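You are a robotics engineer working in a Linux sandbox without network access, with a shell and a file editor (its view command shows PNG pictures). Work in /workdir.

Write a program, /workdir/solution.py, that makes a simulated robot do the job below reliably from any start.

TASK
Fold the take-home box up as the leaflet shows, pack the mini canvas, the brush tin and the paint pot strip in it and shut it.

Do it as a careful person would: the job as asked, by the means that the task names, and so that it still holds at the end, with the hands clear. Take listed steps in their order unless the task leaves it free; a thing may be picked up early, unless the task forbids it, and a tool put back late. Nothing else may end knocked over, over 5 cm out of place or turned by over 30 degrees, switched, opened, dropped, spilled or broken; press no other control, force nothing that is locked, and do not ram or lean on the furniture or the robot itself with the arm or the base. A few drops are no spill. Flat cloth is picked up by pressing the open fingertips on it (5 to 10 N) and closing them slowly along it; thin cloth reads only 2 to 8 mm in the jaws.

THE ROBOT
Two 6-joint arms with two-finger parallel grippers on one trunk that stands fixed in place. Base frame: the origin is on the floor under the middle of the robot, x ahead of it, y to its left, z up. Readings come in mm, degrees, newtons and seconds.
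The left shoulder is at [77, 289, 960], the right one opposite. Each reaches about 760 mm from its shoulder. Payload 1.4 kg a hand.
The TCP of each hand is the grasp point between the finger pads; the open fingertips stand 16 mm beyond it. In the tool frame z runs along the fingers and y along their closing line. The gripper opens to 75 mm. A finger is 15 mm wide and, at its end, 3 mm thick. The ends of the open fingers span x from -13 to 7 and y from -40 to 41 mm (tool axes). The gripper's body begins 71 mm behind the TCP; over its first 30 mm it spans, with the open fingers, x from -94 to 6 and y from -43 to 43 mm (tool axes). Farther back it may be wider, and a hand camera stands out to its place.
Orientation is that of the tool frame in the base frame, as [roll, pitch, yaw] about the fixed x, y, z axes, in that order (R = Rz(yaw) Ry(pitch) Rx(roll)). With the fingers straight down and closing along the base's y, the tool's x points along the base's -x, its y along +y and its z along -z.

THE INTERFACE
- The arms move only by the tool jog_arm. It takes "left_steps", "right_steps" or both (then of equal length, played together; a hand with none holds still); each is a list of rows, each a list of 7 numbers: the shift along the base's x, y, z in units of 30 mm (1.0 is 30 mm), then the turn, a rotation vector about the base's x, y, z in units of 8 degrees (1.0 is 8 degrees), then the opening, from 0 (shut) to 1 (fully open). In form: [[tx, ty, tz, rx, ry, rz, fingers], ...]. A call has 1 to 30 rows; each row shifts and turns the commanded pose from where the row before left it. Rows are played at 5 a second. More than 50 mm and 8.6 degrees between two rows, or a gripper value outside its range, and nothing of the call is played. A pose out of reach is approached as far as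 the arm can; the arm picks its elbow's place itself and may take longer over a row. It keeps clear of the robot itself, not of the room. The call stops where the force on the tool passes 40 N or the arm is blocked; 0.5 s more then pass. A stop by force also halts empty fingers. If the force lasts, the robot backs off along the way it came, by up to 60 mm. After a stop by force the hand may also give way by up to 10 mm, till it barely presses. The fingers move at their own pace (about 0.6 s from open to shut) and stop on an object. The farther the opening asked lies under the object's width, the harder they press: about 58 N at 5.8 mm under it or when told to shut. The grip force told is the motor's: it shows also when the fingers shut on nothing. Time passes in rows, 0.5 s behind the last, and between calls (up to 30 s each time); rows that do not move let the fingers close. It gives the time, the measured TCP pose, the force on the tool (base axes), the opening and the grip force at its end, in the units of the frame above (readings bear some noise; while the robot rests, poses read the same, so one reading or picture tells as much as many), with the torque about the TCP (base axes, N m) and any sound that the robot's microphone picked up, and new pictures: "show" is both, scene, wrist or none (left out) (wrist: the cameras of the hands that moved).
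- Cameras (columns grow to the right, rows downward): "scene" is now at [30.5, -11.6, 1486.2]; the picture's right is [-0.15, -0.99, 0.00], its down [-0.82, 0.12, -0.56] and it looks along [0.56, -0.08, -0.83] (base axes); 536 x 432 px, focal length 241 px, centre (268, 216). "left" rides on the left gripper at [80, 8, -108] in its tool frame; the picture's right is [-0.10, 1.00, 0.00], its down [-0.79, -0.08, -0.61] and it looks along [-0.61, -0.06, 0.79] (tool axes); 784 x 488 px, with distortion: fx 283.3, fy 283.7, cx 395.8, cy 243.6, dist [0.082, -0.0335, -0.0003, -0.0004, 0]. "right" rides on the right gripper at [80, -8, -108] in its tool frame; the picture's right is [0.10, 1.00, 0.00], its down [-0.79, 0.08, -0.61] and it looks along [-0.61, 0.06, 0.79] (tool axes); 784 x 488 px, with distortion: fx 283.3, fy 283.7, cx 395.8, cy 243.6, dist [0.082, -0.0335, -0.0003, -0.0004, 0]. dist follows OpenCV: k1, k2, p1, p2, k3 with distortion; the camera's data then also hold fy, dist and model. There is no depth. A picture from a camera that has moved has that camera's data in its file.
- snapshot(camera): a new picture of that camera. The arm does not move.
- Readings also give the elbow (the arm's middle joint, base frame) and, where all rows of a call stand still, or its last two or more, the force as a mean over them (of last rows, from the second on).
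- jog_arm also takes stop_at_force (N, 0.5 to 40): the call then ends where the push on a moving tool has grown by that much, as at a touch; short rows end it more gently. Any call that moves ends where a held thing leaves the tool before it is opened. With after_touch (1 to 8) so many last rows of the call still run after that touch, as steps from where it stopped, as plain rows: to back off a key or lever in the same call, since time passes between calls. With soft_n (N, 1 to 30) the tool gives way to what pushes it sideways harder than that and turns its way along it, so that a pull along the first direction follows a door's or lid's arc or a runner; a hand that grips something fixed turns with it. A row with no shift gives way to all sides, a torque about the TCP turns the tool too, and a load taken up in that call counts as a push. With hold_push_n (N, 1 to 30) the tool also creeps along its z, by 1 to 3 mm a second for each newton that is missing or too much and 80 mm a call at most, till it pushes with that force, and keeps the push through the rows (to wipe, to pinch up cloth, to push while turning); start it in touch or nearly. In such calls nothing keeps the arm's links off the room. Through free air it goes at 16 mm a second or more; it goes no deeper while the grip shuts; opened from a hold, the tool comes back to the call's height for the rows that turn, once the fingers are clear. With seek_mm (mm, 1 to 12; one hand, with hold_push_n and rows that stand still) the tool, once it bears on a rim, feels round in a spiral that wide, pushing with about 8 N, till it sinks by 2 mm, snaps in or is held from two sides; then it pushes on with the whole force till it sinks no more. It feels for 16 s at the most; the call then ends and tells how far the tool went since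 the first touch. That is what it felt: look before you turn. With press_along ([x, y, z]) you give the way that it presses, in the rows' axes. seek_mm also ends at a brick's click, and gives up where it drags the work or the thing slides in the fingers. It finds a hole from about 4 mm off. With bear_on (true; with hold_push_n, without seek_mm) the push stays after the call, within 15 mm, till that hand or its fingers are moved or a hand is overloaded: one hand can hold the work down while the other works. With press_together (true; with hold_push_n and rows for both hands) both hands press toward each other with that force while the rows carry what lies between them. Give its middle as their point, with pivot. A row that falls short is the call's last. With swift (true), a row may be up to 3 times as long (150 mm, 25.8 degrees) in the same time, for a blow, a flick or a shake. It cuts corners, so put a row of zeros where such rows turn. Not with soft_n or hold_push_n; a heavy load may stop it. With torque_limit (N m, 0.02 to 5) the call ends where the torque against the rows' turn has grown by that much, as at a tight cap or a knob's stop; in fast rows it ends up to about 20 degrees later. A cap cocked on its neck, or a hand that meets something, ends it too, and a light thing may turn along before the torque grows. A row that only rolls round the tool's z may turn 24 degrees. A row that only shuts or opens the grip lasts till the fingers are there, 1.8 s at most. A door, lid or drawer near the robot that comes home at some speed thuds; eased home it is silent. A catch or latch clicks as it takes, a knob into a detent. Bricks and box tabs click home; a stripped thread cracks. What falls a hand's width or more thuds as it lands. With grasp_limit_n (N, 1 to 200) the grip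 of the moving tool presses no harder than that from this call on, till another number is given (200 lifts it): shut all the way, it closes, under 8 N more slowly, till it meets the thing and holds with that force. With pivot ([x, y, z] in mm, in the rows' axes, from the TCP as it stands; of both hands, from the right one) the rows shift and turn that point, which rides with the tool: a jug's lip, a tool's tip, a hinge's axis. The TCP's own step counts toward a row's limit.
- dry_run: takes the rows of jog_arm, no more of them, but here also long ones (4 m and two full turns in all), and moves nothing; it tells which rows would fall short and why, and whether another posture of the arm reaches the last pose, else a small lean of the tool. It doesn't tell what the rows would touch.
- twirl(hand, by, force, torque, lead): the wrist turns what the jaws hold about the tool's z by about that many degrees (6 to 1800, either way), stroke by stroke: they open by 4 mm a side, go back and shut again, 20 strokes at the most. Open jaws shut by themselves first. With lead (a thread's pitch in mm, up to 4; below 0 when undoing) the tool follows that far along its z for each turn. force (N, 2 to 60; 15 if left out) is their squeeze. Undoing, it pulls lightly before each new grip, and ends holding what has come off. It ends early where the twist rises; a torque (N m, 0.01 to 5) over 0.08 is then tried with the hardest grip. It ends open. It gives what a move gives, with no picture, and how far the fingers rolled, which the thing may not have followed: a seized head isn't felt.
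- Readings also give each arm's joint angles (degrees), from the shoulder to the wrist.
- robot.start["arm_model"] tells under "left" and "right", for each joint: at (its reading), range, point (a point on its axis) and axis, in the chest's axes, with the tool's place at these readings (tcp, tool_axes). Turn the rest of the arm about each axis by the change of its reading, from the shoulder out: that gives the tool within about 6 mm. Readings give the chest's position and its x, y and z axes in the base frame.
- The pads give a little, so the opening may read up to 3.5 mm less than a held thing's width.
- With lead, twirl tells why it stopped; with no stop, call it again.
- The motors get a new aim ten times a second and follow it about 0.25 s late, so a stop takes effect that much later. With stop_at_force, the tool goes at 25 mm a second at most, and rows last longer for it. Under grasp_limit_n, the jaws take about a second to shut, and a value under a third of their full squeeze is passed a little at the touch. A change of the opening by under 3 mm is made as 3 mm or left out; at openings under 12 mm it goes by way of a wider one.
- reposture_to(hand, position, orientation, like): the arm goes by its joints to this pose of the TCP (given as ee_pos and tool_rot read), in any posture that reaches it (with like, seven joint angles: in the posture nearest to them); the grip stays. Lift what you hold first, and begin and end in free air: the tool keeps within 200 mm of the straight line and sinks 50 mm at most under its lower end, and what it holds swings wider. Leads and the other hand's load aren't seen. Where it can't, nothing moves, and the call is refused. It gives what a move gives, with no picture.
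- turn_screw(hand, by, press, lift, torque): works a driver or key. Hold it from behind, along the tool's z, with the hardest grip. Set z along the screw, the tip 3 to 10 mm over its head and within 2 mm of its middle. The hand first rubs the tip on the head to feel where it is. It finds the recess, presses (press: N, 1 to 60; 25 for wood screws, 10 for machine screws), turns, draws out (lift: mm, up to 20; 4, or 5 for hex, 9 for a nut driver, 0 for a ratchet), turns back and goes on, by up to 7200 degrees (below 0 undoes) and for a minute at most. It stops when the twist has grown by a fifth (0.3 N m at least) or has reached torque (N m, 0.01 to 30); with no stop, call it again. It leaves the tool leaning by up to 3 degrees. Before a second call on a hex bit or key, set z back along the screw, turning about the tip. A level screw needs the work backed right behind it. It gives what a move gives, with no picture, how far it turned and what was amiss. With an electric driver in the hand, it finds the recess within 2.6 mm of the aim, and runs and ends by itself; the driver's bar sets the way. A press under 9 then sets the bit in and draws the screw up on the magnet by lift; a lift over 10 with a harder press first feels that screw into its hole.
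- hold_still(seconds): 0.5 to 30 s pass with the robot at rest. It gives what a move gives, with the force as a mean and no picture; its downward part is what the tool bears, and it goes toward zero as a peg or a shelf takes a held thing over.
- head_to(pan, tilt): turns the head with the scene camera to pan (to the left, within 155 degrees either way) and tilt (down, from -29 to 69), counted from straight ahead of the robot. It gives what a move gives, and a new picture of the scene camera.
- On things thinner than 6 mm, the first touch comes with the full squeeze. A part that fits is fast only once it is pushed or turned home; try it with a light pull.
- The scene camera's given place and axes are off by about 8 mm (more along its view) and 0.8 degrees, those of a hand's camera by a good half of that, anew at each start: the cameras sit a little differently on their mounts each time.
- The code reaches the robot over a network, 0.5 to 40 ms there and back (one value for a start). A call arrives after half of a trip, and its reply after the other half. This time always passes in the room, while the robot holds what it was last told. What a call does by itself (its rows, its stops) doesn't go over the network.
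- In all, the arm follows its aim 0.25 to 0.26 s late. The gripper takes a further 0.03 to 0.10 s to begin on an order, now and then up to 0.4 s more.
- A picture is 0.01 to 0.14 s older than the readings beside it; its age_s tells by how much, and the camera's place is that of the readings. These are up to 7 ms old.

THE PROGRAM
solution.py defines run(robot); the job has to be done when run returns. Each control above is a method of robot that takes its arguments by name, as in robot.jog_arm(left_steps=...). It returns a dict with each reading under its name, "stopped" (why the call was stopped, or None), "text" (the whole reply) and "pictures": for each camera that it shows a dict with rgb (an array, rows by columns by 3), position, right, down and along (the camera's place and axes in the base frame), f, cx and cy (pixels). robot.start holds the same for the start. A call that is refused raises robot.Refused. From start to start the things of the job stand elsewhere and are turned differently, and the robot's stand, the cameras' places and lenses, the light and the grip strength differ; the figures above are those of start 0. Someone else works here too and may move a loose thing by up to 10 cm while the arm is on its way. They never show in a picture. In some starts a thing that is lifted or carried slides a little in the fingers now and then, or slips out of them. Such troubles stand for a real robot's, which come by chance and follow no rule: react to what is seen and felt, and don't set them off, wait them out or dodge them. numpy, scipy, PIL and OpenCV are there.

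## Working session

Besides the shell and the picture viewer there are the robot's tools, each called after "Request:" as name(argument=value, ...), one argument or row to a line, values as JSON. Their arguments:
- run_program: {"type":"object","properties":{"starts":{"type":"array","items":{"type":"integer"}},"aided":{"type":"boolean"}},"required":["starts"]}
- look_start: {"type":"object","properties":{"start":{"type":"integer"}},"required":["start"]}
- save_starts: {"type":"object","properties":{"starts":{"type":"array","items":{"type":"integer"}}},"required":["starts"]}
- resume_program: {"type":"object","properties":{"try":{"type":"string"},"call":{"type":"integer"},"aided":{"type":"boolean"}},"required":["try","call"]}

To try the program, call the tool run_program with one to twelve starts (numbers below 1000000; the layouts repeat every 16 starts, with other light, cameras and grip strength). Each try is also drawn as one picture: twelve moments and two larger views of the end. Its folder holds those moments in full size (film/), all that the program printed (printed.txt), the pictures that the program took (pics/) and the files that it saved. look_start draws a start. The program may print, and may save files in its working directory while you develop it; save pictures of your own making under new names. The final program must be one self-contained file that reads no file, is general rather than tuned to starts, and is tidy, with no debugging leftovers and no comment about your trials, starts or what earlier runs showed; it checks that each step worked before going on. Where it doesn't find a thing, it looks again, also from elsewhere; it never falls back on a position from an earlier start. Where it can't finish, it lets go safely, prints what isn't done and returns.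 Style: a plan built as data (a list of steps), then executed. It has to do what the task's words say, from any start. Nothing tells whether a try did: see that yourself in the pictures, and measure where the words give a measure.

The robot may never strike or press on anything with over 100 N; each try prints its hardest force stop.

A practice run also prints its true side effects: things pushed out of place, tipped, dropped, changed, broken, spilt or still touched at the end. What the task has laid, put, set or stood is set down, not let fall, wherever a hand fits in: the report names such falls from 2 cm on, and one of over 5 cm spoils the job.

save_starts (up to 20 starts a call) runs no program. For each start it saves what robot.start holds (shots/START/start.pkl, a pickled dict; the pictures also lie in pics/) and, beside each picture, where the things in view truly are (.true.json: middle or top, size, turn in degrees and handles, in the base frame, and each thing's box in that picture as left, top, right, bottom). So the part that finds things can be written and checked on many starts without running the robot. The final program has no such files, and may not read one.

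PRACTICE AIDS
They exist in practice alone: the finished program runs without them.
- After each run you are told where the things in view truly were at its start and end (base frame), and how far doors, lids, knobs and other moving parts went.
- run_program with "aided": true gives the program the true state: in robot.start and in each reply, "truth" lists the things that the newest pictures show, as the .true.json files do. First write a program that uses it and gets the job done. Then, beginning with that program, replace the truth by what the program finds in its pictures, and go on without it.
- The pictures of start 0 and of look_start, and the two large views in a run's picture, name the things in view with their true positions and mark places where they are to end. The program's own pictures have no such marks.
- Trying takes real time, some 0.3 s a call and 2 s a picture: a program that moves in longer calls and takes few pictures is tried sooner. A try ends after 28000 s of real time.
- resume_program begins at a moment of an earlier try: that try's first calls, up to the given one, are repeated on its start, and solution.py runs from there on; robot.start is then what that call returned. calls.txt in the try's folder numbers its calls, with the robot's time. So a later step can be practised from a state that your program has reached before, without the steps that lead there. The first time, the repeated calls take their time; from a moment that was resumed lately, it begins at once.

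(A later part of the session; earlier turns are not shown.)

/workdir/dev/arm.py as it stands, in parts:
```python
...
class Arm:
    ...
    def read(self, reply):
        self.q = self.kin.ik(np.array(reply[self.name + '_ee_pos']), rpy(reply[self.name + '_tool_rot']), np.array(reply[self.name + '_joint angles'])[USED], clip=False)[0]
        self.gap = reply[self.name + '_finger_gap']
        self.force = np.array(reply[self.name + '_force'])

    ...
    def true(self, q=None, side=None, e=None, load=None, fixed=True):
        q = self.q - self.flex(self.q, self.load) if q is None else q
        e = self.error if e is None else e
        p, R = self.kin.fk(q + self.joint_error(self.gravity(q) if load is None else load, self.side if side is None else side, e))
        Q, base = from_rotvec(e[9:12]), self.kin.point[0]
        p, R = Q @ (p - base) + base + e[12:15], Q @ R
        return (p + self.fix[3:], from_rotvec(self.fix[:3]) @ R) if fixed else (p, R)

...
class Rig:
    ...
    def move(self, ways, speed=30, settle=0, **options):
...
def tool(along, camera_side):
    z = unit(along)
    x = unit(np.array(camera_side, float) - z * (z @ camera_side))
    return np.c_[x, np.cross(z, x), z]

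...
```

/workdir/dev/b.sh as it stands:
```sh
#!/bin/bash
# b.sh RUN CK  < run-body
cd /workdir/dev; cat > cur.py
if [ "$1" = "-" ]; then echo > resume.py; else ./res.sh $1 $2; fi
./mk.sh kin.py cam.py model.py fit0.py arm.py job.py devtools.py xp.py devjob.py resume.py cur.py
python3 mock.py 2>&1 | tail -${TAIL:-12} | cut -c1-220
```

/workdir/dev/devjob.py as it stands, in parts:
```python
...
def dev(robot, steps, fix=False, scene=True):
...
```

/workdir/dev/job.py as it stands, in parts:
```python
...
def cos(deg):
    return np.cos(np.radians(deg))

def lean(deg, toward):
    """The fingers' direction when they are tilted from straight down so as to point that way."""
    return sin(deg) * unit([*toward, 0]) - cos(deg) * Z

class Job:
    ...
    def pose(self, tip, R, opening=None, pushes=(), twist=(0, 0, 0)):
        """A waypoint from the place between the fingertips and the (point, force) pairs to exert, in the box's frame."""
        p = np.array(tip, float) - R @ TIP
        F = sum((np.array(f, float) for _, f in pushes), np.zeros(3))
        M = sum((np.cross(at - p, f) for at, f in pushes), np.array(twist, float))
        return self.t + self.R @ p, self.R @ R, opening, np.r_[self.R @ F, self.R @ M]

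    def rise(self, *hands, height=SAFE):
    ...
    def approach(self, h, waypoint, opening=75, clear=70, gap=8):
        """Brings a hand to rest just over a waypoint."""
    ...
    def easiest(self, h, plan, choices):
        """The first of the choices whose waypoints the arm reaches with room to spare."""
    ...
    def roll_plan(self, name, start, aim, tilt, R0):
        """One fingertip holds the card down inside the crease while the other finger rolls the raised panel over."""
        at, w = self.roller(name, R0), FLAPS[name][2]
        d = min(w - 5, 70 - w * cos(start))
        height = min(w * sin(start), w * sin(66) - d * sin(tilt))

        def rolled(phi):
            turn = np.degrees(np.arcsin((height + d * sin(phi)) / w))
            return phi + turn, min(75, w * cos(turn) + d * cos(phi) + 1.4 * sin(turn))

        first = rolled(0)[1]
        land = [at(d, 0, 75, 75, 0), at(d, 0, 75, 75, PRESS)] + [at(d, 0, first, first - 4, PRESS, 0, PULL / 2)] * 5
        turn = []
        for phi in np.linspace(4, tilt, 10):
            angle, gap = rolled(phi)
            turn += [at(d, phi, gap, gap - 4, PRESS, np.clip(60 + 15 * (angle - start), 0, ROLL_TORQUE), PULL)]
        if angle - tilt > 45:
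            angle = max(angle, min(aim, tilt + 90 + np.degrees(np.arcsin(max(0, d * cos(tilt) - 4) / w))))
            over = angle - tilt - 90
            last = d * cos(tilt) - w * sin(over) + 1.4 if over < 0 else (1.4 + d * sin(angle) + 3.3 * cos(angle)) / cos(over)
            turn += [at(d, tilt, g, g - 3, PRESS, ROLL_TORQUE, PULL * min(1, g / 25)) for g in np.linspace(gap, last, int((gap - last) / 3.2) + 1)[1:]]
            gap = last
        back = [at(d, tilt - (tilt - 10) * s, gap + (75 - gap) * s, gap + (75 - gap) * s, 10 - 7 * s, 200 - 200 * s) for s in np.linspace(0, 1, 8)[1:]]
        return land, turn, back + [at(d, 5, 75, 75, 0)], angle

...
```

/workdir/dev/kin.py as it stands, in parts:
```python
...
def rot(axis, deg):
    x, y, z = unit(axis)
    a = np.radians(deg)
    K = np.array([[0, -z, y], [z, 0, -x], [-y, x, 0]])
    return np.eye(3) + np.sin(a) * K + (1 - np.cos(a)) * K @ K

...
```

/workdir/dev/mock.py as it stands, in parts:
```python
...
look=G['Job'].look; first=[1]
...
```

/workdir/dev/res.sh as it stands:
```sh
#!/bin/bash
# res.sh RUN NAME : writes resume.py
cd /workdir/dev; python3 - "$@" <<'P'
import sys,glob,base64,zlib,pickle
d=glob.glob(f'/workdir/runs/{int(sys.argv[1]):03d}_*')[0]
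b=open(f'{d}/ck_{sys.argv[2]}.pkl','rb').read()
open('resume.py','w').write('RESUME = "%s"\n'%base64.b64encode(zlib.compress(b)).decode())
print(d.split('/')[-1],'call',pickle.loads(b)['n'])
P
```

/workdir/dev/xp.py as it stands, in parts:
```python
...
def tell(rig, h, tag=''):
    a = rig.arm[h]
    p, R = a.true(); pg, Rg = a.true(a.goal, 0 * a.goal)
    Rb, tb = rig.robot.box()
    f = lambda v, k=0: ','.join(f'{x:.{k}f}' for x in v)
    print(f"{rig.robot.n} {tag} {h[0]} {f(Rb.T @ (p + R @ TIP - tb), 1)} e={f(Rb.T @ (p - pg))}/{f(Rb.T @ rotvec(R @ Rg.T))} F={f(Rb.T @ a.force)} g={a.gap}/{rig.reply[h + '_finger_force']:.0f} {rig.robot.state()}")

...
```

```bash
cd /workdir/dev; cat model.py cam.py kin.py devjob.py devtools.py xp.py
```

```text
TABLE = 730.0
CARD = 2.8

def mirrored(half):
    return half + [(-x, y) for x, y in half[::-1]]

def make_panels():
    """name: (parent, hinge point, hinge axis, outline in the flat blank)."""
    p = {
        'base': (None, (0, 0), (0, 0), mirrored([(86.4, -91.6), (86.4, 91.6)])),
        'front': ('base', (0, -91.6), (-1, 0), mirrored([(87.4, -144.6), (87.4, -91.6)])),
        'top': ('front', (0, -144.6), (-1, 0), mirrored([(83.3, -151.4), (83.3, -144.6)])),
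        'inner': ('top', (0, -151.4), (-1, 0), mirrored([(30.8, -200.6), (31.5, -203.4), (63.8, -203.4), (64.5, -200.6), (81, -200.6), (83.3, -151.4)])),
        'back': ('base', (0, 91.6), (1, 0), mirrored([(87, 91.6), (87, 144.4)])),
        'lid': ('back', (0, 144.4), (1, 0), mirrored([(82.5, 144.4), (82.5, 316)])),
        'flap': ('lid', (0, 316), (1, 0), mirrored([(76.5, 316), (66, 361)])),
    }
    for n, s in (('N', 1), ('F', -1)):
        def half(points):
            return [(s * x, y) for x, y in points][::s]
        p['side' + n] = ('base', (s * 86.4, 0), (0, -s), half([(86.4, -88), (139.7, -88), (139.7, 88), (86.4, 88)]))
        p['fear' + n] = ('side' + n, (0, -88.2), (-1, 0), half([(89, -147.2), (128.5, -147.2), (138, -126.5), (138, -88), (89, -88)]))
        p['bear' + n] = ('side' + n, (0, 88.2), (1, 0), half([(89, 88), (138, 88), (138, 126), (128.5, 146.5), (89, 146.5)]))
        p['wing' + n] = ('lid', (s * 82.5, 0), (0, -s), half([(82.5, 147.5), (99.5, 155.5), (113, 172), (126, 197), (126, 287), (82.5, 309)]))
    return p

PANELS = make_panels()

def frames(angles):
    """Where each panel's flat coordinates lie in the box's frame: name -> (R, t)."""
    out = {}
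    for name, (parent, point, axis, _) in PANELS.items():
        if parent is None:
            out[name] = (np.eye(3), np.zeros(3))
            continue
        R, t = out[parent]
        Q = rot([*axis, 0], angles.get(name, 0.0))
        h = np.array([*point, CARD / 2])
        out[name] = (R @ Q, R @ (h - Q @ h) + t)
    return out
import cv2

class Cam:
    def __init__(self, pic):
        self.rgb = np.asarray(pic['rgb'])
        self.t = np.array(pic['position'], float)
        u, _, v = np.linalg.svd(np.array([pic['right'], pic['down'], pic['along']], float).T)
        self.R = u @ v
        self.f = np.array([pic['f'], pic.get('fy', pic['f'])], float)
        self.c = np.array([pic['cx'], pic['cy']], float)
        self.k = np.array(pic.get('dist', np.zeros(5)), float)

    def lens(self, p):
        x, y = p[..., 0] / p[..., 2], p[..., 1] / p[..., 2]
        r2 = x * x + y * y
        s = np.minimum(r2, 2.6)
        g = 1 + s * (self.k[0] + s * (self.k[1] + s * self.k[4]))
        u = x * g + 2 * self.k[2] * x * y + self.k[3] * (r2 + 2 * x * x)
        v = y * g + self.k[2] * (r2 + 2 * y * y) + 2 * self.k[3] * x * y
        return np.stack([u, v], -1) * self.f + self.c

    def project(self, P):
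        p = (np.asarray(P, float) - self.t) @ self.R
        p[..., 2] = np.maximum(p[..., 2], 1.0)
        return self.lens(p)

    def ray(self, uv):
        uv = np.asarray(uv, float)
        p = np.concatenate([(uv - self.c) / self.f, np.ones(uv.shape[:-1] + (1,))], -1)
        for _ in range(15):
            p[..., :2] += (uv - self.lens(p)) / self.f
        return p @ self.R.T

    def on_plane(self, uv, z):
        d = self.ray(uv)
        return self.t + d * ((z - self.t[2]) / d[..., 2:3])

    def warp(self, P, img=None):
        uv = self.project(P).astype(np.float32)
        return cv2.remap(self.rgb if img is None else img, uv[..., 0], uv[..., 1], cv2.INTER_LINEAR)
import numpy as np
from scipy.spatial.transform import Rotation as Rot

def unit(v):
    v = np.asarray(v, float)
    return v / np.linalg.norm(v)

def rot(axis, deg):
    x, y, z = unit(axis)
    a = np.radians(deg)
    K = np.array([[0, -z, y], [z, 0, -x], [-y, x, 0]])
    return np.eye(3) + np.sin(a) * K + (1 - np.cos(a)) * K @ K

def rpy(r):
    return Rot.from_euler('xyz', r, degrees=True).as_matrix()

def rotvec(R):
    return Rot.from_matrix(R).as_rotvec(degrees=True)

def from_rotvec(w):
    return Rot.from_rotvec(w, degrees=True).as_matrix()

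DOWN = np.diag([-1.0, 1.0, -1.0])
X, Y, Z = np.eye(3)
USED = [0, 1, 3, 4, 5, 6]

class Kin:
    def __init__(self, start, hand):
        m = start['arm_model'][hand]
        chest = np.array(start['chest position'], float)
        self.at = np.array(m['at'])[USED]
        self.range = np.array(m['range'])[USED]
        self.point = np.array(m['point'])[USED] + chest
        self.axis = np.array([unit(m['axis'][i]) for i in USED])
        self.tcp = np.array(m['tcp']) + chest
        u, _, v = np.linalg.svd(np.array(m['tool_axes']).T)
        self.axes = u @ v

    def chain(self, q):
        R, t = np.eye(3), np.zeros(3)
        points, axes = [], []
        for p, a, d in zip(self.point, self.axis, q - self.at):
            points.append(R @ p + t)
            axes.append(R @ a)
            Q = rot(a, d)
            t = R @ (p - Q @ p) + t
            R = R @ Q
        return R @ self.tcp + t, R @ self.axes, np.array(points), np.array(axes)

    def fk(self, q):
        return self.chain(np.asarray(q, float))[:2]

    def jac(self, q):
        p, R, pts, axs = self.chain(np.asarray(q, float))
        return np.vstack([np.cross(axs, p - pts).T * np.pi / 180, axs.T])

    def ik(self, p, R, q0=None, clip=True):
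        q = np.array(self.at if q0 is None else q0, float)
        W = np.array([1, 1, 1, 3, 3, 3.0])
        for _ in range(60):
            p1, R1, pts, axs = self.chain(q)
            e = np.r_[p - p1, rotvec(R @ R1.T)] * W
            if np.linalg.norm(e) < 0.02:
                break
            J = np.vstack([np.cross(axs, p1 - pts).T * np.pi / 180, axs.T]) * W[:, None]
            d = np.linalg.solve(J.T @ J + 0.01 * np.eye(6), J.T @ e)
            q = q + d * min(1, 20 / np.abs(d).max())
            if clip:
                q = np.clip(q, self.range[:, 0], self.range[:, 1])
        return q, np.linalg.norm(e)
def _look(self):
    spy = self.rig.robot
    T = spy.truth
    b = T['take-home box']
    P, Q = [(0, 0)], [b['centre'][:2]]
    for k, p in (('right side', (86.4, 0)), ('left side', (-86.4, 0)), ('front wall', (0, -91.6)), ('back wall', (0, 91.6))):
        if k in T and T[k]['n'] == b['n']:
            P.append(p); Q.append(T[k]['pivot'][:2])
    P, Q = np.array(P, float), np.array(Q, float)
    yaw = b['yaw']
    if len(P) >= 4:
        p, q = P - P.mean(0), Q - Q.mean(0)
        yaw = np.degrees(np.arctan2((p[:, 0] * q[:, 1] - p[:, 1] * q[:, 0]).sum(), (p * q).sum()))
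    self.R = rot(Z, yaw)
    self.t = np.r_[Q.mean(0) - self.R[:2, :2] @ P.mean(0), TABLE]
    self.angle.update(spy.angles())
def _tell(self, h, tag=''):
    tell(self.rig, h, tag)
Job.look, Job.tell = _look, _tell

def dev(robot, steps, fix=False, scene=True):
    spy, rig = begin(robot)
    job = Job(rig)
    vars(job).update(getattr(spy, 'extra', {}).get('job', {}) if 'RESUME' in globals() else {})
    try:
        if fix: fix_mount(rig)
        if scene: rig.picture('scene')
        job.look()
        for step in steps:
            if step[0] == 'ck':
                spy.ckpt(step[1], job={k: v for k, v in vars(job).items() if k != 'rig'})
            elif callable(step[0]):
                step[0](job, *step[1:])
            else:
                getattr(job, step[0])(*step[1:])
            if 'AFTER' in globals(): AFTER(step)
        print(spy.state(True))
    finally:
        spy.save()

def verbose(job, v):
    global VERBOSE; VERBOSE = v
import pickle, os
np.set_printoptions(suppress=True, precision=1, linewidth=200)
class Spy:
    """dev only: logs every call."""
    def __init__(self, robot):
        self.robot, self.start, self.Refused = robot, robot.start, robot.Refused
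        self.log, self.n, self.truth, self.rig = [], 0, {}, None
        self.see(robot.start)
    def see(self, r):
        for t in r.get('truth', []) or []:
            self.truth[t['name'].replace('take-home box ', '')] = dict(t, n=self.n)
    def __getattr__(self, name):
        f = getattr(self.robot, name)
        def call(**kw):
            r = f(**kw)
            self.n += 1
            self.see(r)
            extra = [l for l in r['text'].split('\n') if not l.startswith(('time_s', 'left_', 'right_', 'chest', 'head', 'left joints', 'right joints', 'truth', 'taken', 'stop'))]
            if r['stopped'] or extra: print('   !', self.n, (r['stopped'] or '')[:90], extra)
            d = {k: v for k, v in r.items() if k != 'text'}
            d.update(n=self.n, call=name, kw=kw)
            if self.rig is not None:
                d['arms'] = {h: dict(goal=a.goal.copy(), side=a.side.copy(), q_cmd=a.q_cmd.copy(), error=a.error.copy(), fix=a.fix.copy(), mount_t=a.mount_t.copy(), q=a.q.copy(), gap=a.gap) for h, a in self.rig.arm.items()}
            self.log.append(d)
            return r
        return call
    def ckpt(self, name, **extra):
        import copy
        st = dict(n=self.n, truth=self.truth, extra=extra, arms={h: {k: (vars(v) if k == 'kin' else v) for k, v in vars(a).items()} for h, a in self.rig.arm.items()})
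        pickle.dump(st, open(f'ck_{name}.pkl', 'wb'))
        print('CKPT', name, self.n)
    def save(self):
        pickle.dump(self.log, open('log.pkl', 'wb'))
    def angles(self):
        names = {'right side': 'sideN', 'left side': 'sideF', 'right front ear': 'fearN', 'left front ear': 'fearF', 'right back ear': 'bearN', 'left back ear': 'bearF', 'front wall': 'front', 'wall top': 'top', 'inner wall': 'inner', 'back wall': 'back', 'lid': 'lid', 'lid flap': 'flap', 'right lid wing': 'wingN', 'left lid wing': 'wingF'}
        return {v: self.truth[k]['now'] for k, v in names.items() if k in self.truth}
    def state(self, full=False):
        b = self.truth['take-home box']
        a = self.angles()
        a['box'] = np.array([*b['centre'], b['yaw'], b['tilt']], float)
        old = {} if full else self.__dict__.setdefault('told', {})
        new = {k: v for k, v in a.items() if np.abs(v - old.get(k, 0)).max() > 1.2}
        old.update(new)
        return ' '.join(f"{k}={','.join(f'{x:.0f}' for x in np.atleast_1d(v))}" for k, v in new.items())
    def box(self):
        b = self.truth['take-home box']
        return rot(Z, b['yaw']), np.array([b['centre'][0], b['centre'][1], TABLE])

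def begin(robot):
    spy = Spy(robot)
    if 'RESUME' in globals():
        import base64, zlib
        st = pickle.loads(zlib.decompress(base64.b64decode(RESUME)))
        rig = Rig.__new__(Rig); rig.robot, rig.reply, rig.arm = spy, robot.start, {}
        for h, v in st['arms'].items():
            a = Arm.__new__(Arm); vars(a).update(v)
            k = Kin.__new__(Kin); vars(k).update(v['kin']); a.kin = k
            rig.arm[h] = a
        spy.n = st['n']; spy.truth = {**st['truth'], **spy.truth}; spy.extra = st['extra']
    else:
        rig = Rig(spy)
    spy.rig = rig
    return spy, rig
def pit(a, az=0, roll=0):
    return rot(Z, az) @ rot(Y, -a) @ DOWN @ rot(Z, roll)

def tell(rig, h, tag=''):
    a = rig.arm[h]
    p, R = a.true(); pg, Rg = a.true(a.goal, 0 * a.goal)
    Rb, tb = rig.robot.box()
    f = lambda v, k=0: ','.join(f'{x:.{k}f}' for x in v)
    print(f"{rig.robot.n} {tag} {h[0]} {f(Rb.T @ (p + R @ TIP - tb), 1)} e={f(Rb.T @ (p - pg))}/{f(Rb.T @ rotvec(R @ Rg.T))} F={f(Rb.T @ a.force)} g={a.gap}/{rig.reply[h + '_finger_force']:.0f} {rig.robot.state()}")

def register(arm, pic, Rb, tb, first=False):
    cam = arm.camera(pic)
    p, R = arm.true()
    R0, t0, best = cam.R, cam.t, None
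    for w in ([[0, 0, 0]] + ([[0, 0, 4], [0, 0, -4], [3, 0, 0], [-3, 0, 0]] if first else [])):
        Q = from_rotvec(w); cam.R, cam.t = Q @ R0, p + Q @ (t0 - p)
        x, r, good, C, m, n = fit_cam(cam, Rb, tb, p, reaches=(40, 30, 20, 12, 8, 5, 3, 3) if first else (16, 10, 6, 3, 3))
        sc = (np.abs(r) < .8).sum()
        if best is None or sc > best[0]: best = (sc, cam.R, cam.t, C, x, good.sum())
    sc, cam.R, cam.t, C, x, n = best
    if sc < 60: print('  reg', arm.name, x, sc, n)
    arm.learn(cam, C)

def calibrate(rig, Rb, tb):
    B = lambda x, y, z: tb + Rb @ [x, y, z]
    for h in ('right', 'left'):
        arm = rig.arm[h]
        s = 1 if h == 'left' else -1
        az = lambda p: np.degrees(np.arctan2(p[1] - 300 * s, p[0] - 60))
        views = [((20, 100, 100), 10, 0), ((60, 0, 80), 25, 70), ((20, 30, 80), 15, -70), ((80, 60, 90), -10, 0)] if h == 'right' else [((20, 0, 100), 20, 30), ((20, -60, 80), 25, 90), ((60, -60, 80), 15, -30), ((80, -30, 90), 0, 30)]
        shots = []
        for i, (at, tilt, roll) in enumerate(views):
            p = B(*at)
            rig.go(h, p, pit(tilt, az(p), roll * (1 if h == 'right' else -1)), settle=1)
            shots.append((arm.q.copy(), arm.side.copy(), rig.robot.snapshot(camera=h)['pictures'][h]))
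        cam = arm.camera(shots[-1][2]); cam.rgb = np.max([s[2]['rgb'] for s in shots], 0)
        arm.mount_t = find_tips(cam, *arm.true(), arm.gap); print(h, arm.mount_t)
        for i, (arm.q, arm.side, pic) in enumerate(shots):
            register(arm, pic, Rb, tb, i == 0)
        rig.go(h, [280, 300 * s, 900], pit(10))

class Hands:
    def __init__(self, rig, Rb, tb):
        self.rig, self.Rb, self.tb = rig, Rb, tb
    def P(self, tip, R, g=None, pushes=(), twist=(0, 0, 0)):
        """pushes: (point, force) pairs in box axes"""
        p = np.array(tip, float) - R @ TIP
        F = sum((np.array(f, float) for at, f in pushes), np.zeros(3))
        M = sum((np.cross(at - p, f) for at, f in pushes), np.array(twist, float))
        return (self.tb + self.Rb @ p, self.Rb @ R, g, np.r_[self.Rb @ F, self.Rb @ M])
    def go(self, h, way, tag=None, **kw):
        self.rig.move({h: [self.P(*w) for w in way]}, **kw)
        if tag is not None:
            tell(self.rig, h, tag)
    def look(self, cam='scene'):
        self.rig.picture(cam); print('      ', self.rig.robot.state())

def fix_mount(rig):
    for a in rig.arm.values():
        a.mount_t = a.mount_t + [0, 0, -2.8]; a.refit(); a.refit()
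```

```bash
cd /workdir; head -30 runs/065_start3/printed.txt; python3 - <<'E'
import json
d=json.load(open('shots/3/pics/000_scene.true.json'))
for t in d['things']:
    print(t)
E
```

```text
37 dragged r 4.1,46.2,2.8 e=-1,2,-0/0,0,0 F=-1,-1,-1 g=75.0/0 box=381,-146,731,177,0
stroke sideF from 0 to 59 tilt 56 lean 0 side 1 score 53
44 top r -98.6,14.8,24.6 e=5,0,-3/-0,-0,0 F=-0,-1,15 g=45.8/0 box=372,-146,731,178,0
53 dragged r -0.3,35.9,2.9 e=-2,2,0/0,1,0 F=0,-0,-0 g=74.5/0 box=377,-156,731,177,0
stroke sideF from 0 to 59 tilt 56 lean 0 side 1 score 53
60 top r -101.5,5.5,23.5 e=7,2,-4/1,-1,-0 F=1,0,18 g=44.7/0 box=367,-157,731,178,0
stroke sideF from 0 to 59 tilt 56 lean 0 side 1 score 53
67 top r -101.2,3.2,27.1 e=9,3,-0/1,-0,-1 F=5,-0,23 g=48.2/10 sideF=57 box=362,-156,731,178,0
stroke wingF from 0 to 59 tilt 56 lean 0 side 1 score 53
76 top r -92.5,216.0,23.6 e=8,-0,0/1,-0,-0 F=5,-2,18 g=40.0/16 sideF=28 wingF=58 box=365,-151,732,178,0
   ! 78 stopped in row 2 (right hand): the force on the tool passed its limit at 40 N (the reading []
86 dragged r -41.5,109.3,3.8 e=32,0,1/-2,-6,-2 F=5,-2,16 g=74.2/0 wingF=24 box=321,-73,732,174,0
stroke flap from 0 to 59 tilt 56 lean 0 side 1 score 53
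   ! 90 stopped in row 5 (right hand): the force on the tool passed its limit at 40 N (the reading []
93 top r -90.0,406.4,20.7 e=3,0,-3/1,-1,0 F=1,6,13 g=36.5/0 
102 dragged r -19.5,54.0,2.5 e=-1,-1,-0/0,1,0 F=0,-1,3 g=74.9/0 box=372,-133,731,171,0
stroke flap from 0 to 59 tilt 56 lean 0 side 1 score 53
109 top r -36.2,347.8,22.9 e=-2,-0,-1/-0,0,1 F=1,5,14 g=36.9/0 box=372,-137,732,171,0
118 dragged r -4.3,33.1,2.8 e=-1,-1,0/0,1,-0 F=3,1,1 g=74.6/0 box=383,-156,731,170,0
stroke flap from 0 to 59 tilt 56 lean 0 side 1 score 53
125 top r -7.1,328.4,24.9 e=1,-0,1/0,-1,0 F=1,4,17 g=40.4/12 flap=59 box=383,-159,732,170,0
134 dragged r -2.5,28.6,3.1 e=-1,-1,0/-0,1,0 F=3,1,1 g=75.0/0 flap=31 box=404,-160,731,170,0
stroke sideN from 0 to 47 tilt 44 lean 0 side -1 score 41
141 top r 104.8,-1.9,22.5 e=2,-1,-1/0,-0,-1 F=7,0,14 g=48.2/11 sideN=48
stroke wingN from 0 to 53 tilt 50 lean 0 side -1 score 44
150 top r 96.9,214.2,21.8 e=0,-0,-0/1,0,0 F=5,-1,16 g=40.0/13 sideN=23 wingN=54
CKPT b 153
stroke sideN from 23 to 86 tilt 44 lean -15 side -1 score 78
159 top r 88.5,-0.7,23.8 e=3,0,-1/1,-1,-1 F=7,1,20 g=51.2/2 sideN=83 wingN=28
stroke sideN from 46 to 137 tilt 25 lean 0 side -1 score 139
{'name': 'take-home box', 'centre': [417.0, -124.0, 731.0], 'size': [173.0, 183.0, 3.0], 'yaw': 177.0, 'tilt': 0, 'foot_top_z': [730.0, 733.0], 'box': [298, 187, 358, 242]}
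{'name': 'mini canvas', 'centre': [399.0, 162.0, 738.0], 'size': [70.0, 50.0, 16.0], 'yaw': -160.0, 'tilt': 0, 'foot_top_z': [730.0, 746.0], 'box': [234, 195, 252, 218]}
{'name': 'take-home box inside', 'top': [417.0, -126.0, 733.0], 'size': [146.0, 146.0], 'yaw': 177.0}
{'name': 'brush tin', 'centre': [417.0, 246.0, 738.0], 'size': [100.0, 36.0, 16.0], 'yaw': 3.0, 'tilt': 0, 'foot_top_z': [730.0, 746.0], 'box': [212, 185, 227, 213]}
{'name': 'paint pot strip', 'centre': [281.0, 88.0, 739.0], 'size': [112.0, 26.0, 18.0], 'yaw': -134.0, 'tilt': 0, 'foot_top_z': [730.0, 748.0], 'box': [246, 226, 273, 257]}
{'name': 'take-home box inner wall', 'centre': [427.0, 54.0, 731.0], 'handles': [[428.0, 72.0, 731.0]], 'moves': 'turns', 'axis': [1.0, -0.05, 0.0], 'pivot': [425.0, 27.0, 731.0], 'now': -0.0, 'shut_open': [90.0, 0.0], 'box': [264, 183, 288, 227]}
{'name': 'take-home box right side', 'centre': [304.0, -118.0, 731.0], 'moves': 'turns', 'axis': [0.05, 1.0, 0.0], 'pivot': [331.0, -119.0, 731.0], 'now': 0.0, 'shut_open': [90.0, 0.0], 'box': [296, 232, 354, 258]}
{'name': 'take-home box wall top', 'centre': [425.0, 24.0, 731.0], 'moves': 'turns', 'axis': [1.0, -0.05, 0.0], 'pivot': [425.0, 21.0, 731.0], 'now': -0.0, 'shut_open': [90.0, 0.0], 'box': [279, 185, 289, 228]}
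{'name': 'take-home box right front ear', 'centre': [311.0, 0.0, 731.0], 'handles': [[316.0, 22.0, 731.0]], 'moves': 'turns', 'axis': [1.0, -0.05, 0.0], 'pivot': [308.0, -30.0, 731.0], 'now': -0.0, 'shut_open': [90.0, 0.0], 'box': [278, 229, 298, 246]}
{'name': 'take-home box front wall', 'centre': [423.0, -6.0, 731.0], 'moves': 'turns', 'axis': [1.0, -0.05, 0.0], 'pivot': [422.0, -32.0, 731.0], 'now': -0.0, 'shut_open': [90.0, 0.0], 'box': [281, 184, 305, 232]}
{'name': 'take-home box right back ear', 'centre': [298.0, -235.0, 731.0], 'handles': [[301.0, -258.0, 731.0]], 'moves': 'turns', 'axis': [-1.0, 0.05, 0.0], 'pivot': [299.0, -206.0, 731.0], 'now': 0.0, 'shut_open': [90.0, 0.0], 'box': [354, 242, 374, 260]}
{'name': 'take-home box back wall', 'centre': [411.0, -242.0, 731.0], 'moves': 'turns', 'axis': [-1.0, 0.05, 0.0], 'pivot': [412.0, -215.0, 731.0], 'now': -0.0, 'shut_open': [90.0, 0.0], 'box': [355, 195, 373, 245]}
{'name': 'take-home box left front ear', 'centre': [536.0, -12.0, 731.0], 'handles': [[527.0, 11.0, 731.0]], 'moves': 'turns', 'axis': [1.0, -0.05, 0.0], 'pivot': [535.0, -42.0, 731.0], 'now': -0.0, 'shut_open': [90.0, 0.0], 'box': [289, 173, 307, 186]}
{'name': 'take-home box left side', 'centre': [530.0, -130.0, 731.0], 'moves': 'turns', 'axis': [-0.05, -1.0, 0.0], 'pivot': [504.0, -128.0, 731.0], 'now': 0.0, 'shut_open': [90.0, 0.0], 'box': [305, 174, 357, 195]}
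{'name': 'box leaflet', 'centre': [657.0, 44.0, 863.0], 'size': [420.0, 193.0, 265.0], 'yaw': -90.0, 'tilt': 0, 'foot_top_z': [730.0, 995.0], 'box': [229, 72, 354, 178]}
{'name': 'take-home box right lid wing', 'centre': [302.0, -353.0, 731.0], 'handles': [[285.0, -364.0, 731.0]], 'moves': 'turns', 'axis': [0.05, 1.0, 0.0], 'pivot': [323.0, -350.0, 731.0], 'now': 0.0, 'shut_open': [90.0, 0.0], 'box': [374, 244, 428, 266]}
```

View /workdir/runs/065_start3/film.png

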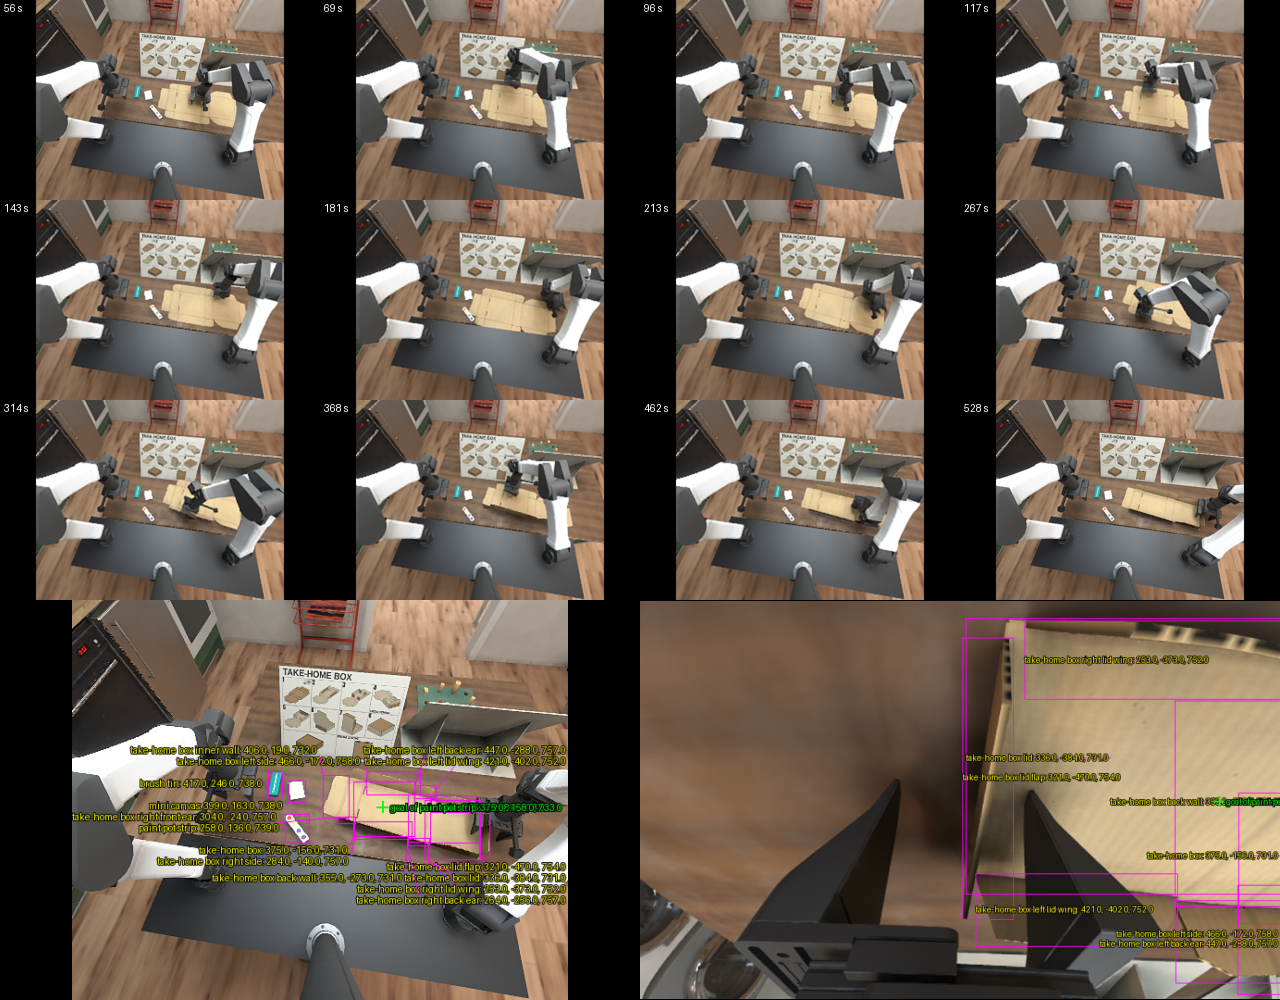

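```bash
cd /workdir/dev; TAIL=30 ./b.sh 061 a <<'E'
STEPS=[('rise','right'),('hold','left',(25,30),30,15),('raise_lid','right'),('ck','r'),('shut_lid','right'),('ck','s')]
def run(robot): dev(robot, STEPS)
E
```

```text
061_start3 call 378
  near: ('raise_lid', 'right') [('r wrist other-wrist', 8)]
  near: ('shut_lid', 'right') [('l wrist other-cam', -14), ('l body other-cam', -11)]

mock ok: sim 79s cpu 0.7s
```

Request:
resume_program(
  try="061_start3",
  call=378,
  aided=true,
)

```text
start 3: the program ran to its end; ended at 805 s after 54 calls; force stops 0; side effects: none; picture: runs/066_start3/film.png
truly, at the start (base frame, mm): take-home box middle [417.0, -124.0, 731.0], turned 177.0 degrees; mini canvas middle [399.0, 162.0, 738.0], turned -160.0 degrees; take-home box inside top [417.0, -126.0, 733.0], turned 177.0 degrees; brush tin middle [417.0, 246.0, 738.0], turned 3.0 degrees; paint pot strip middle [281.0, 88.0, 739.0], turned -134.0 degrees; take-home box inner wall middle [427.0, 54.0, 731.0], turned to -0.0 degrees (shut 90.0, open 0.0); take-home box right side middle [304.0, -118.0, 731.0], turned to 0.0 degrees (shut 90.0, open 0.0); take-home box wall top middle [425.0, 24.0, 731.0], turned to -0.0 degrees (shut 90.0, open 0.0); take-home box right front ear middle [311.0, 0.0, 731.0], turned to -0.0 degrees (shut 90.0, open 0.0); take-home box front wall middle [423.0, -6.0, 731.0], turned to -0.0 degrees (shut 90.0, open 0.0); take-home box right back ear middle [298.0, -235.0, 731.0], turned to 0.0 degrees (shut 90.0, open 0.0); take-home box back wall middle [411.0, -242.0, 731.0], turned to -0.0 degrees (shut 90.0, open 0.0); take-home box left front ear middle [536.0, -12.0, 731.0], turned to -0.0 degrees (shut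 90.0, open 0.0); take-home box left side middle [530.0, -130.0, 731.0], turned to 0.0 degrees (shut 90.0, open 0.0); box leaflet middle [657.0, 44.0, 863.0], turned -90.0 degrees; take-home box right lid wing middle [302.0, -353.0, 731.0], turned to 0.0 degrees (shut 90.0, open 0.0)
truly, at the end (base frame, mm): take-home box middle [380.0, -156.0, 731.0], turned -176.0 degrees; mini canvas middle [415.0, 93.0, 738.0], turned -152.0 degrees; take-home box inside top [380.0, -157.0, 733.0], turned -176.0 degrees; brush tin middle [417.0, 246.0, 738.0], turned 3.0 degrees; paint pot strip middle [281.0, 88.0, 739.0], turned -134.0 degrees; take-home box wall top middle [375.0, -67.0, 784.0], turned to 92.4 degrees (shut 90.0, open 0.0); take-home box inner wall middle [375.0, -71.0, 758.0], turned to 86.8 degrees (shut 90.0, open 0.0); take-home box front wall middle [374.0, -64.0, 758.0], turned to 89.5 degrees (shut 90.0, open 0.0); take-home box left side middle [467.0, -150.0, 758.0], turned to 89.4 degrees (shut 90.0, open 0.0); take-home box right side middle [294.0, -161.0, 758.0], turned to 89.5 degrees (shut 90.0, open 0.0); take-home box left back ear middle [444.0, -244.0, 758.0], turned to 82.2 degrees (shut 90.0, open 0.0); take-home box right back ear middle [329.0, -250.0, 758.0], turned to 85.3 degrees (shut 90.0, open 0.0); take-home box back wall middle [388.0, -274.0, 734.0], turned to 5.8 degrees (shut 90.0, open 0.0); take-home box lid middle [394.0, -379.0, 772.0], turned to 18.1 degrees (shut 90.0, open 0.0); take-home box left lid wing middle [497.0, -376.0, 773.0], turned to 0.3 degrees (shut 90.0, open 0.0); take-home box right lid wing middle [292.0, -389.0, 773.0], turned to 0.2 degrees (shut 90.0, open 0.0)
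truly, parts that move: take-home box inner wall turns from 90 (shut) to 0 (open) degrees: -0 at the start, -0 to 86.8 on the way, 86.8 at the end; take-home box right side turns from 90 (shut) to 0 (open) degrees: 0 at the start, 0 to 89.5 on the way, 89.5 at the end; take-home box wall top turns from 90 (shut) to 0 (open) degrees: -0 at the start, -0 to 92.5 on the way, 92.4 at the end; take-home box right front ear turns from 90 (shut) to 0 (open) degrees: -0 at the start, -0 to -0 on the way, -0 at the end; take-home box front wall turns from 90 (shut) to 0 (open) degrees: -0 at the start, -0 to 89.5 on the way, 89.5 at the end; take-home box right back ear turns from 90 (shut) to 0 (open) degrees: 0 at the start, 0 to 85.4 on the way, 85.3 at the end; take-home box back wall turns from 90 (shut) to 0 (open) degrees: -0 at the start, -0 to 27.4 on the way, 5.8 at the end; take-home box left front ear turns from 90 (shut) to 0 (open) degrees: -0 at the start, -0 to -0 on the way, -0 at the end
384 hold l 26.5,28.2,1.3 e=2,-2,-3/-0,-0,-0 F=2,-3,16 g=0.0/38 sideN=90 sideF=90 fearN=90 fearF=90 bearN=85 bearF=81 front=90 top=92 inner=87 flap=98 box=381,-161,731,-177,0
388 grip r -1.2,313.3,25.9 e=0,-2,-1/-1,-0,-0 F=-0,-0,-1 g=2.1/50 flap=91
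392 up r 2.2,154.1,208.3 e=-1,-8,-6/-3,1,0 F=4,2,-2 g=2.1/50 bearF=83 back=26 lid=53 flap=65
CKPT r 395
402 T38 r 6.1,260.6,115.6 e=4,-12,1/-2,0,-0 F=0,1,-1 g=50.1/0 back=15 lid=33 flap=80
406 T68 r 4.7,166.4,185.8 e=3,-13,1/-2,1,0 F=-3,2,0 g=50.1/0 back=26 lid=56
409 T90 r 2.3,81.1,204.5 e=1,-16,4/-3,1,1 F=-3,1,-1 g=50.1/0 back=5 lid=17 flap=89
415 T120 r -0.7,12.3,181.2 e=0,-17,-1/-4,1,0 F=0,0,1 g=50.1/0 box=380,-156,731,-176,0
419 T150 r 0.8,-37.4,125.2 e=2,-13,-4/-3,0,0 F=1,1,1 g=50.1/0 
421 84,74 r 2.4,-28.8,101.4 e=4,-1,-9/0,-0,-0 F=1,-0,2 g=50.1/0 
423 82,84 r 3.7,-31.9,80.1 e=5,0,-10/0,-1,-0 F=-0,0,2 g=50.1/0 
425 82,92 r 5.0,-35.0,58.8 e=6,1,-12/1,-1,-1 F=-1,1,2 g=50.1/0 
427 90,90 r 10.4,-49.7,34.6 e=12,-5,-21/0,-2,0 F=-0,0,1 g=50.1/0 
429 90,90 r 30.3,-46.5,15.5 e=30,-3,-40/1,-5,1 F=0,1,1 g=50.1/0 
432 off r -2.9,-40.9,106.2 e=-1,-6,0/-1,2,-0 F=-0,-0,-1 g=50.1/0 
CKPT s 432
sideN=90 sideF=89 fearN=90 fearF=90 bearN=85 bearF=82 front=90 top=92 inner=87 back=6 lid=18 flap=89 box=380,-156,731,-176,0
```

```bash
cd /workdir/dev; python3 - <<'E'
s=open('job.py').read()
s=s.replace("d = min(w - 5, 70 - w * cos(start))","d = min(w - 5, 64 - w * cos(start))")
open('job.py','w').write(s)
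E
TAIL=30 ./b.sh 061 a <<'E'
def lim(job):
    job.rig.move({'right':[job.rig.arm['right'].true()]}, grasp_limit_n=200)
STEPS=[('rise','right'),(lim,),('hold','left',(25,-30),40,15),('tuck','right','bearN',95),('tuck','right','bearF',95),('ck','e'),('crease','right','wingF',92),('ck','f'),('park','left'),('crease','right','wingN',92,405),('ck','w')]
def run(robot): dev(robot, STEPS)
E
```

```text
061_start3 call 378
  near: ('hold', 'left', (25, -30)) [('l fing fearF', 0), ('l fing fearN', 0), ('l fing front', 0), ('l fing inner', 0)]
  near: ('tuck', 'right', 'bearN') [('r body other-body', -6), ('r body other-cam', -2)]
  near: ('tuck', 'right', 'bearF') [('r cam other-body', -18), ('r cam other-wrist', 9)]
stroke wingF from 0 to 59 tilt 56 lean 0 side 1 score 53
stroke wingF from 33 to 155 tilt 44 lean 0 side 1 score 152
stroke wingF from 86 to 166 tilt 40 lean 0 side 1 score 164
  near: ('crease', 'right', 'wingF') [('r cam flap', 11)]
  near: ('park', 'left') [('l fing inner', 9), ('l fing top', 9), ('l fing front', 10)]
stroke wingN from 0 to 47 tilt 44 lean 0 side -1 score 42
stroke wingN from 26 to 147 tilt 35 lean 0 side 1 score 146
stroke wingN from 82 to 164 tilt 35 lean 0 side -1 score 164
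  near: ('crease', 'right', 'wingN') [('r fing sideF', 9), ('r body flap', 10), ('r fing bearF', 10)]

mock ok: sim 191s cpu 3.1s
```

```bash
cd /workdir/dev; cat >> job.py <<'E'

    def steady(self, h, press=8):
        """Grips the double front wall from above and holds the box down by it."""
        self.look()
        tip = np.array([10, -88, 30.0])
        R = self.easiest(h, lambda R: [self.pose(tip, R)], [rot(Y, k) @ tool(-Z, X) for k in (10, 0, 20)])
        self.approach(h, self.pose(tip, R), 44, clear=72, gap=0)
        self.rig.move({h: [self.pose(tip, R, g) for g in (36, 28, 20, 12, 0, 0, 0, 0)]}, grasp_limit_n=20)
        self.rig.move({h: [self.pose(tip, R, None, [(tip, -press * Z)])]})
        self.tell(h, 'steady')

    def let_go(self, h):
        arm = self.rig.arm[h]
        p, R = arm.true(arm.goal, 0 * arm.goal)
        self.rig.move({h: [(p, R)] + [(p, R, 44)] * 4}, grasp_limit_n=200)
        self.rise(h, height=72)
E
TAIL=30 ./b.sh 061 a <<'E'
def lim(job):
    job.rig.move({'right':[job.rig.arm['right'].true()]}, grasp_limit_n=200)
STEPS=[('rise','right'),(lim,),('steady','left'),('tuck','right','bearN',95),('tuck','right','bearF',95),('ck','e'),('crease','right','wingF',92),('ck','f'),('let_go','left'),('park','left'),('crease','right','wingN',92,405),('ck','w')]
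def run(robot): dev(robot, STEPS)
E
```

```text
061_start3 call 378
  near: ('tuck', 'right', 'bearN') [('r body other-body', -25), ('r body other-cam', -22), ('r body other-wrist', -21), ('r wrist other-wrist', -15)]
  near: ('tuck', 'right', 'bearF') [('r cam other-body', -35), ('r cam other-fing', -22), ('r cam other-wrist', -12)]
stroke wingF from 0 to 59 tilt 56 lean 0 side 1 score 53
stroke wingF from 33 to 155 tilt 44 lean 0 side 1 score 152
stroke wingF from 86 to 166 tilt 40 lean 0 side 1 score 164
  near: ('crease', 'right', 'wingF') [('r cam flap', 11)]
stroke wingN from 0 to 47 tilt 44 lean 0 side -1 score 42
stroke wingN from 26 to 147 tilt 35 lean 0 side 1 score 146
stroke wingN from 82 to 164 tilt 35 lean 0 side -1 score 164
  near: ('crease', 'right', 'wingN') [('r fing sideF', 9), ('r body flap', 10), ('r fing bearF', 10)]

mock ok: sim 193s cpu 3.1s
```

```bash
cd /workdir/dev; python3 - <<'E'
s=open('job.py').read()
a=s.index("        tip = np.array([10, -88, 30.0])"); b=s.index("        self.rig.move({h: [self.pose(tip, R, g) for g in (36, 28, 20, 12, 0, 0, 0, 0)]}, grasp_limit_n=20)")
s=s[:a]+'''        tip, R = np.array([86.4, -52, 36.0]), tool(lean(38, (0, 1)), -Y)
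        self.approach(h, self.pose(tip, R), 44, clear=72, gap=0)
'''+s[b:]
s=s.replace('"""Grips the double front wall from above and holds the box down by it."""','"""Grips a side wall near the front and holds the box down by it."""')
open('job.py','w').write(s)
E
TAIL=30 ./b.sh 061 a <<'E'
def lim(job):
    job.rig.move({'right':[job.rig.arm['right'].true()]}, grasp_limit_n=200)
STEPS=[('rise','right'),(lim,),('steady','left'),('tuck','right','bearN',95),('tuck','right','bearF',95),('ck','e'),('crease','right','wingF',92),('ck','f'),('let_go','left'),('park','left'),('crease','right','wingN',92,405),('ck','w')]
def run(robot): dev(robot, STEPS)
E
```

```text
061_start3 call 378
  near: ('tuck', 'right', 'bearN') [('r body other-body', -35), ('r body other-fing', -35), ('r wrist other-body', -17), ('r fing other-fing', -7)]
  near: ('tuck', 'right', 'bearF') [('r cam other-body', -10), ('r cam other-fing', 12)]
stroke wingF from 0 to 59 tilt 56 lean 0 side 1 score 53
stroke wingF from 33 to 155 tilt 44 lean 0 side 1 score 152
stroke wingF from 86 to 166 tilt 40 lean 0 side 1 score 164
  near: ('crease', 'right', 'wingF') [('r cam flap', 11)]
stroke wingN from 0 to 47 tilt 44 lean 0 side -1 score 42
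stroke wingN from 26 to 147 tilt 35 lean 0 side 1 score 146
stroke wingN from 82 to 164 tilt 35 lean 0 side -1 score 164
  near: ('crease', 'right', 'wingN') [('r fing sideF', 9), ('r body flap', 10), ('r fing bearF', 10)]

mock ok: sim 194s cpu 3.1s
```

```bash
cd /workdir/dev; python3 - <<'E'
s=open('job.py').read()
s=s.replace("def steady(self, h, press=8):","def steady(self, h, x=86.4, press=8):").replace("np.array([86.4, -52, 36.0]), tool(lean(38, (0, 1)), -Y)","np.array([x, -60, 40.0]), tool(lean(44, (0, 1)), -Y)")
open('job.py','w').write(s)
E
TAIL=30 ./b.sh 061 a <<'E'
def lim(job):
    job.rig.move({'right':[job.rig.arm['right'].true()]}, grasp_limit_n=200)
STEPS=[('rise','right'),(lim,),('steady','left',-86.4),('tuck','right','bearN',95),('let_go','left'),('steady','left'),('tuck','right','bearF',95),('ck','e'),('crease','right','wingF',92),('ck','f'),('let_go','left'),('park','left'),('crease','right','wingN',92,405),('ck','w')]
def run(robot): dev(robot, STEPS)
E
```

```text
061_start3 call 378
  near: ('tuck', 'right', 'bearF') [('r cam other-body', 5)]
stroke wingF from 0 to 59 tilt 56 lean 0 side 1 score 53
stroke wingF from 33 to 155 tilt 44 lean 0 side 1 score 152
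stroke wingF from 86 to 166 tilt 40 lean 0 side 1 score 164
  near: ('crease', 'right', 'wingF') [('r cam flap', 11)]
stroke wingN from 0 to 47 tilt 44 lean 0 side -1 score 42
stroke wingN from 26 to 147 tilt 35 lean 0 side 1 score 146
stroke wingN from 82 to 164 tilt 35 lean 0 side -1 score 164
  near: ('crease', 'right', 'wingN') [('r fing sideF', 9), ('r body flap', 10), ('r fing bearF', 10)]

mock ok: sim 204s cpu 3.1s
```

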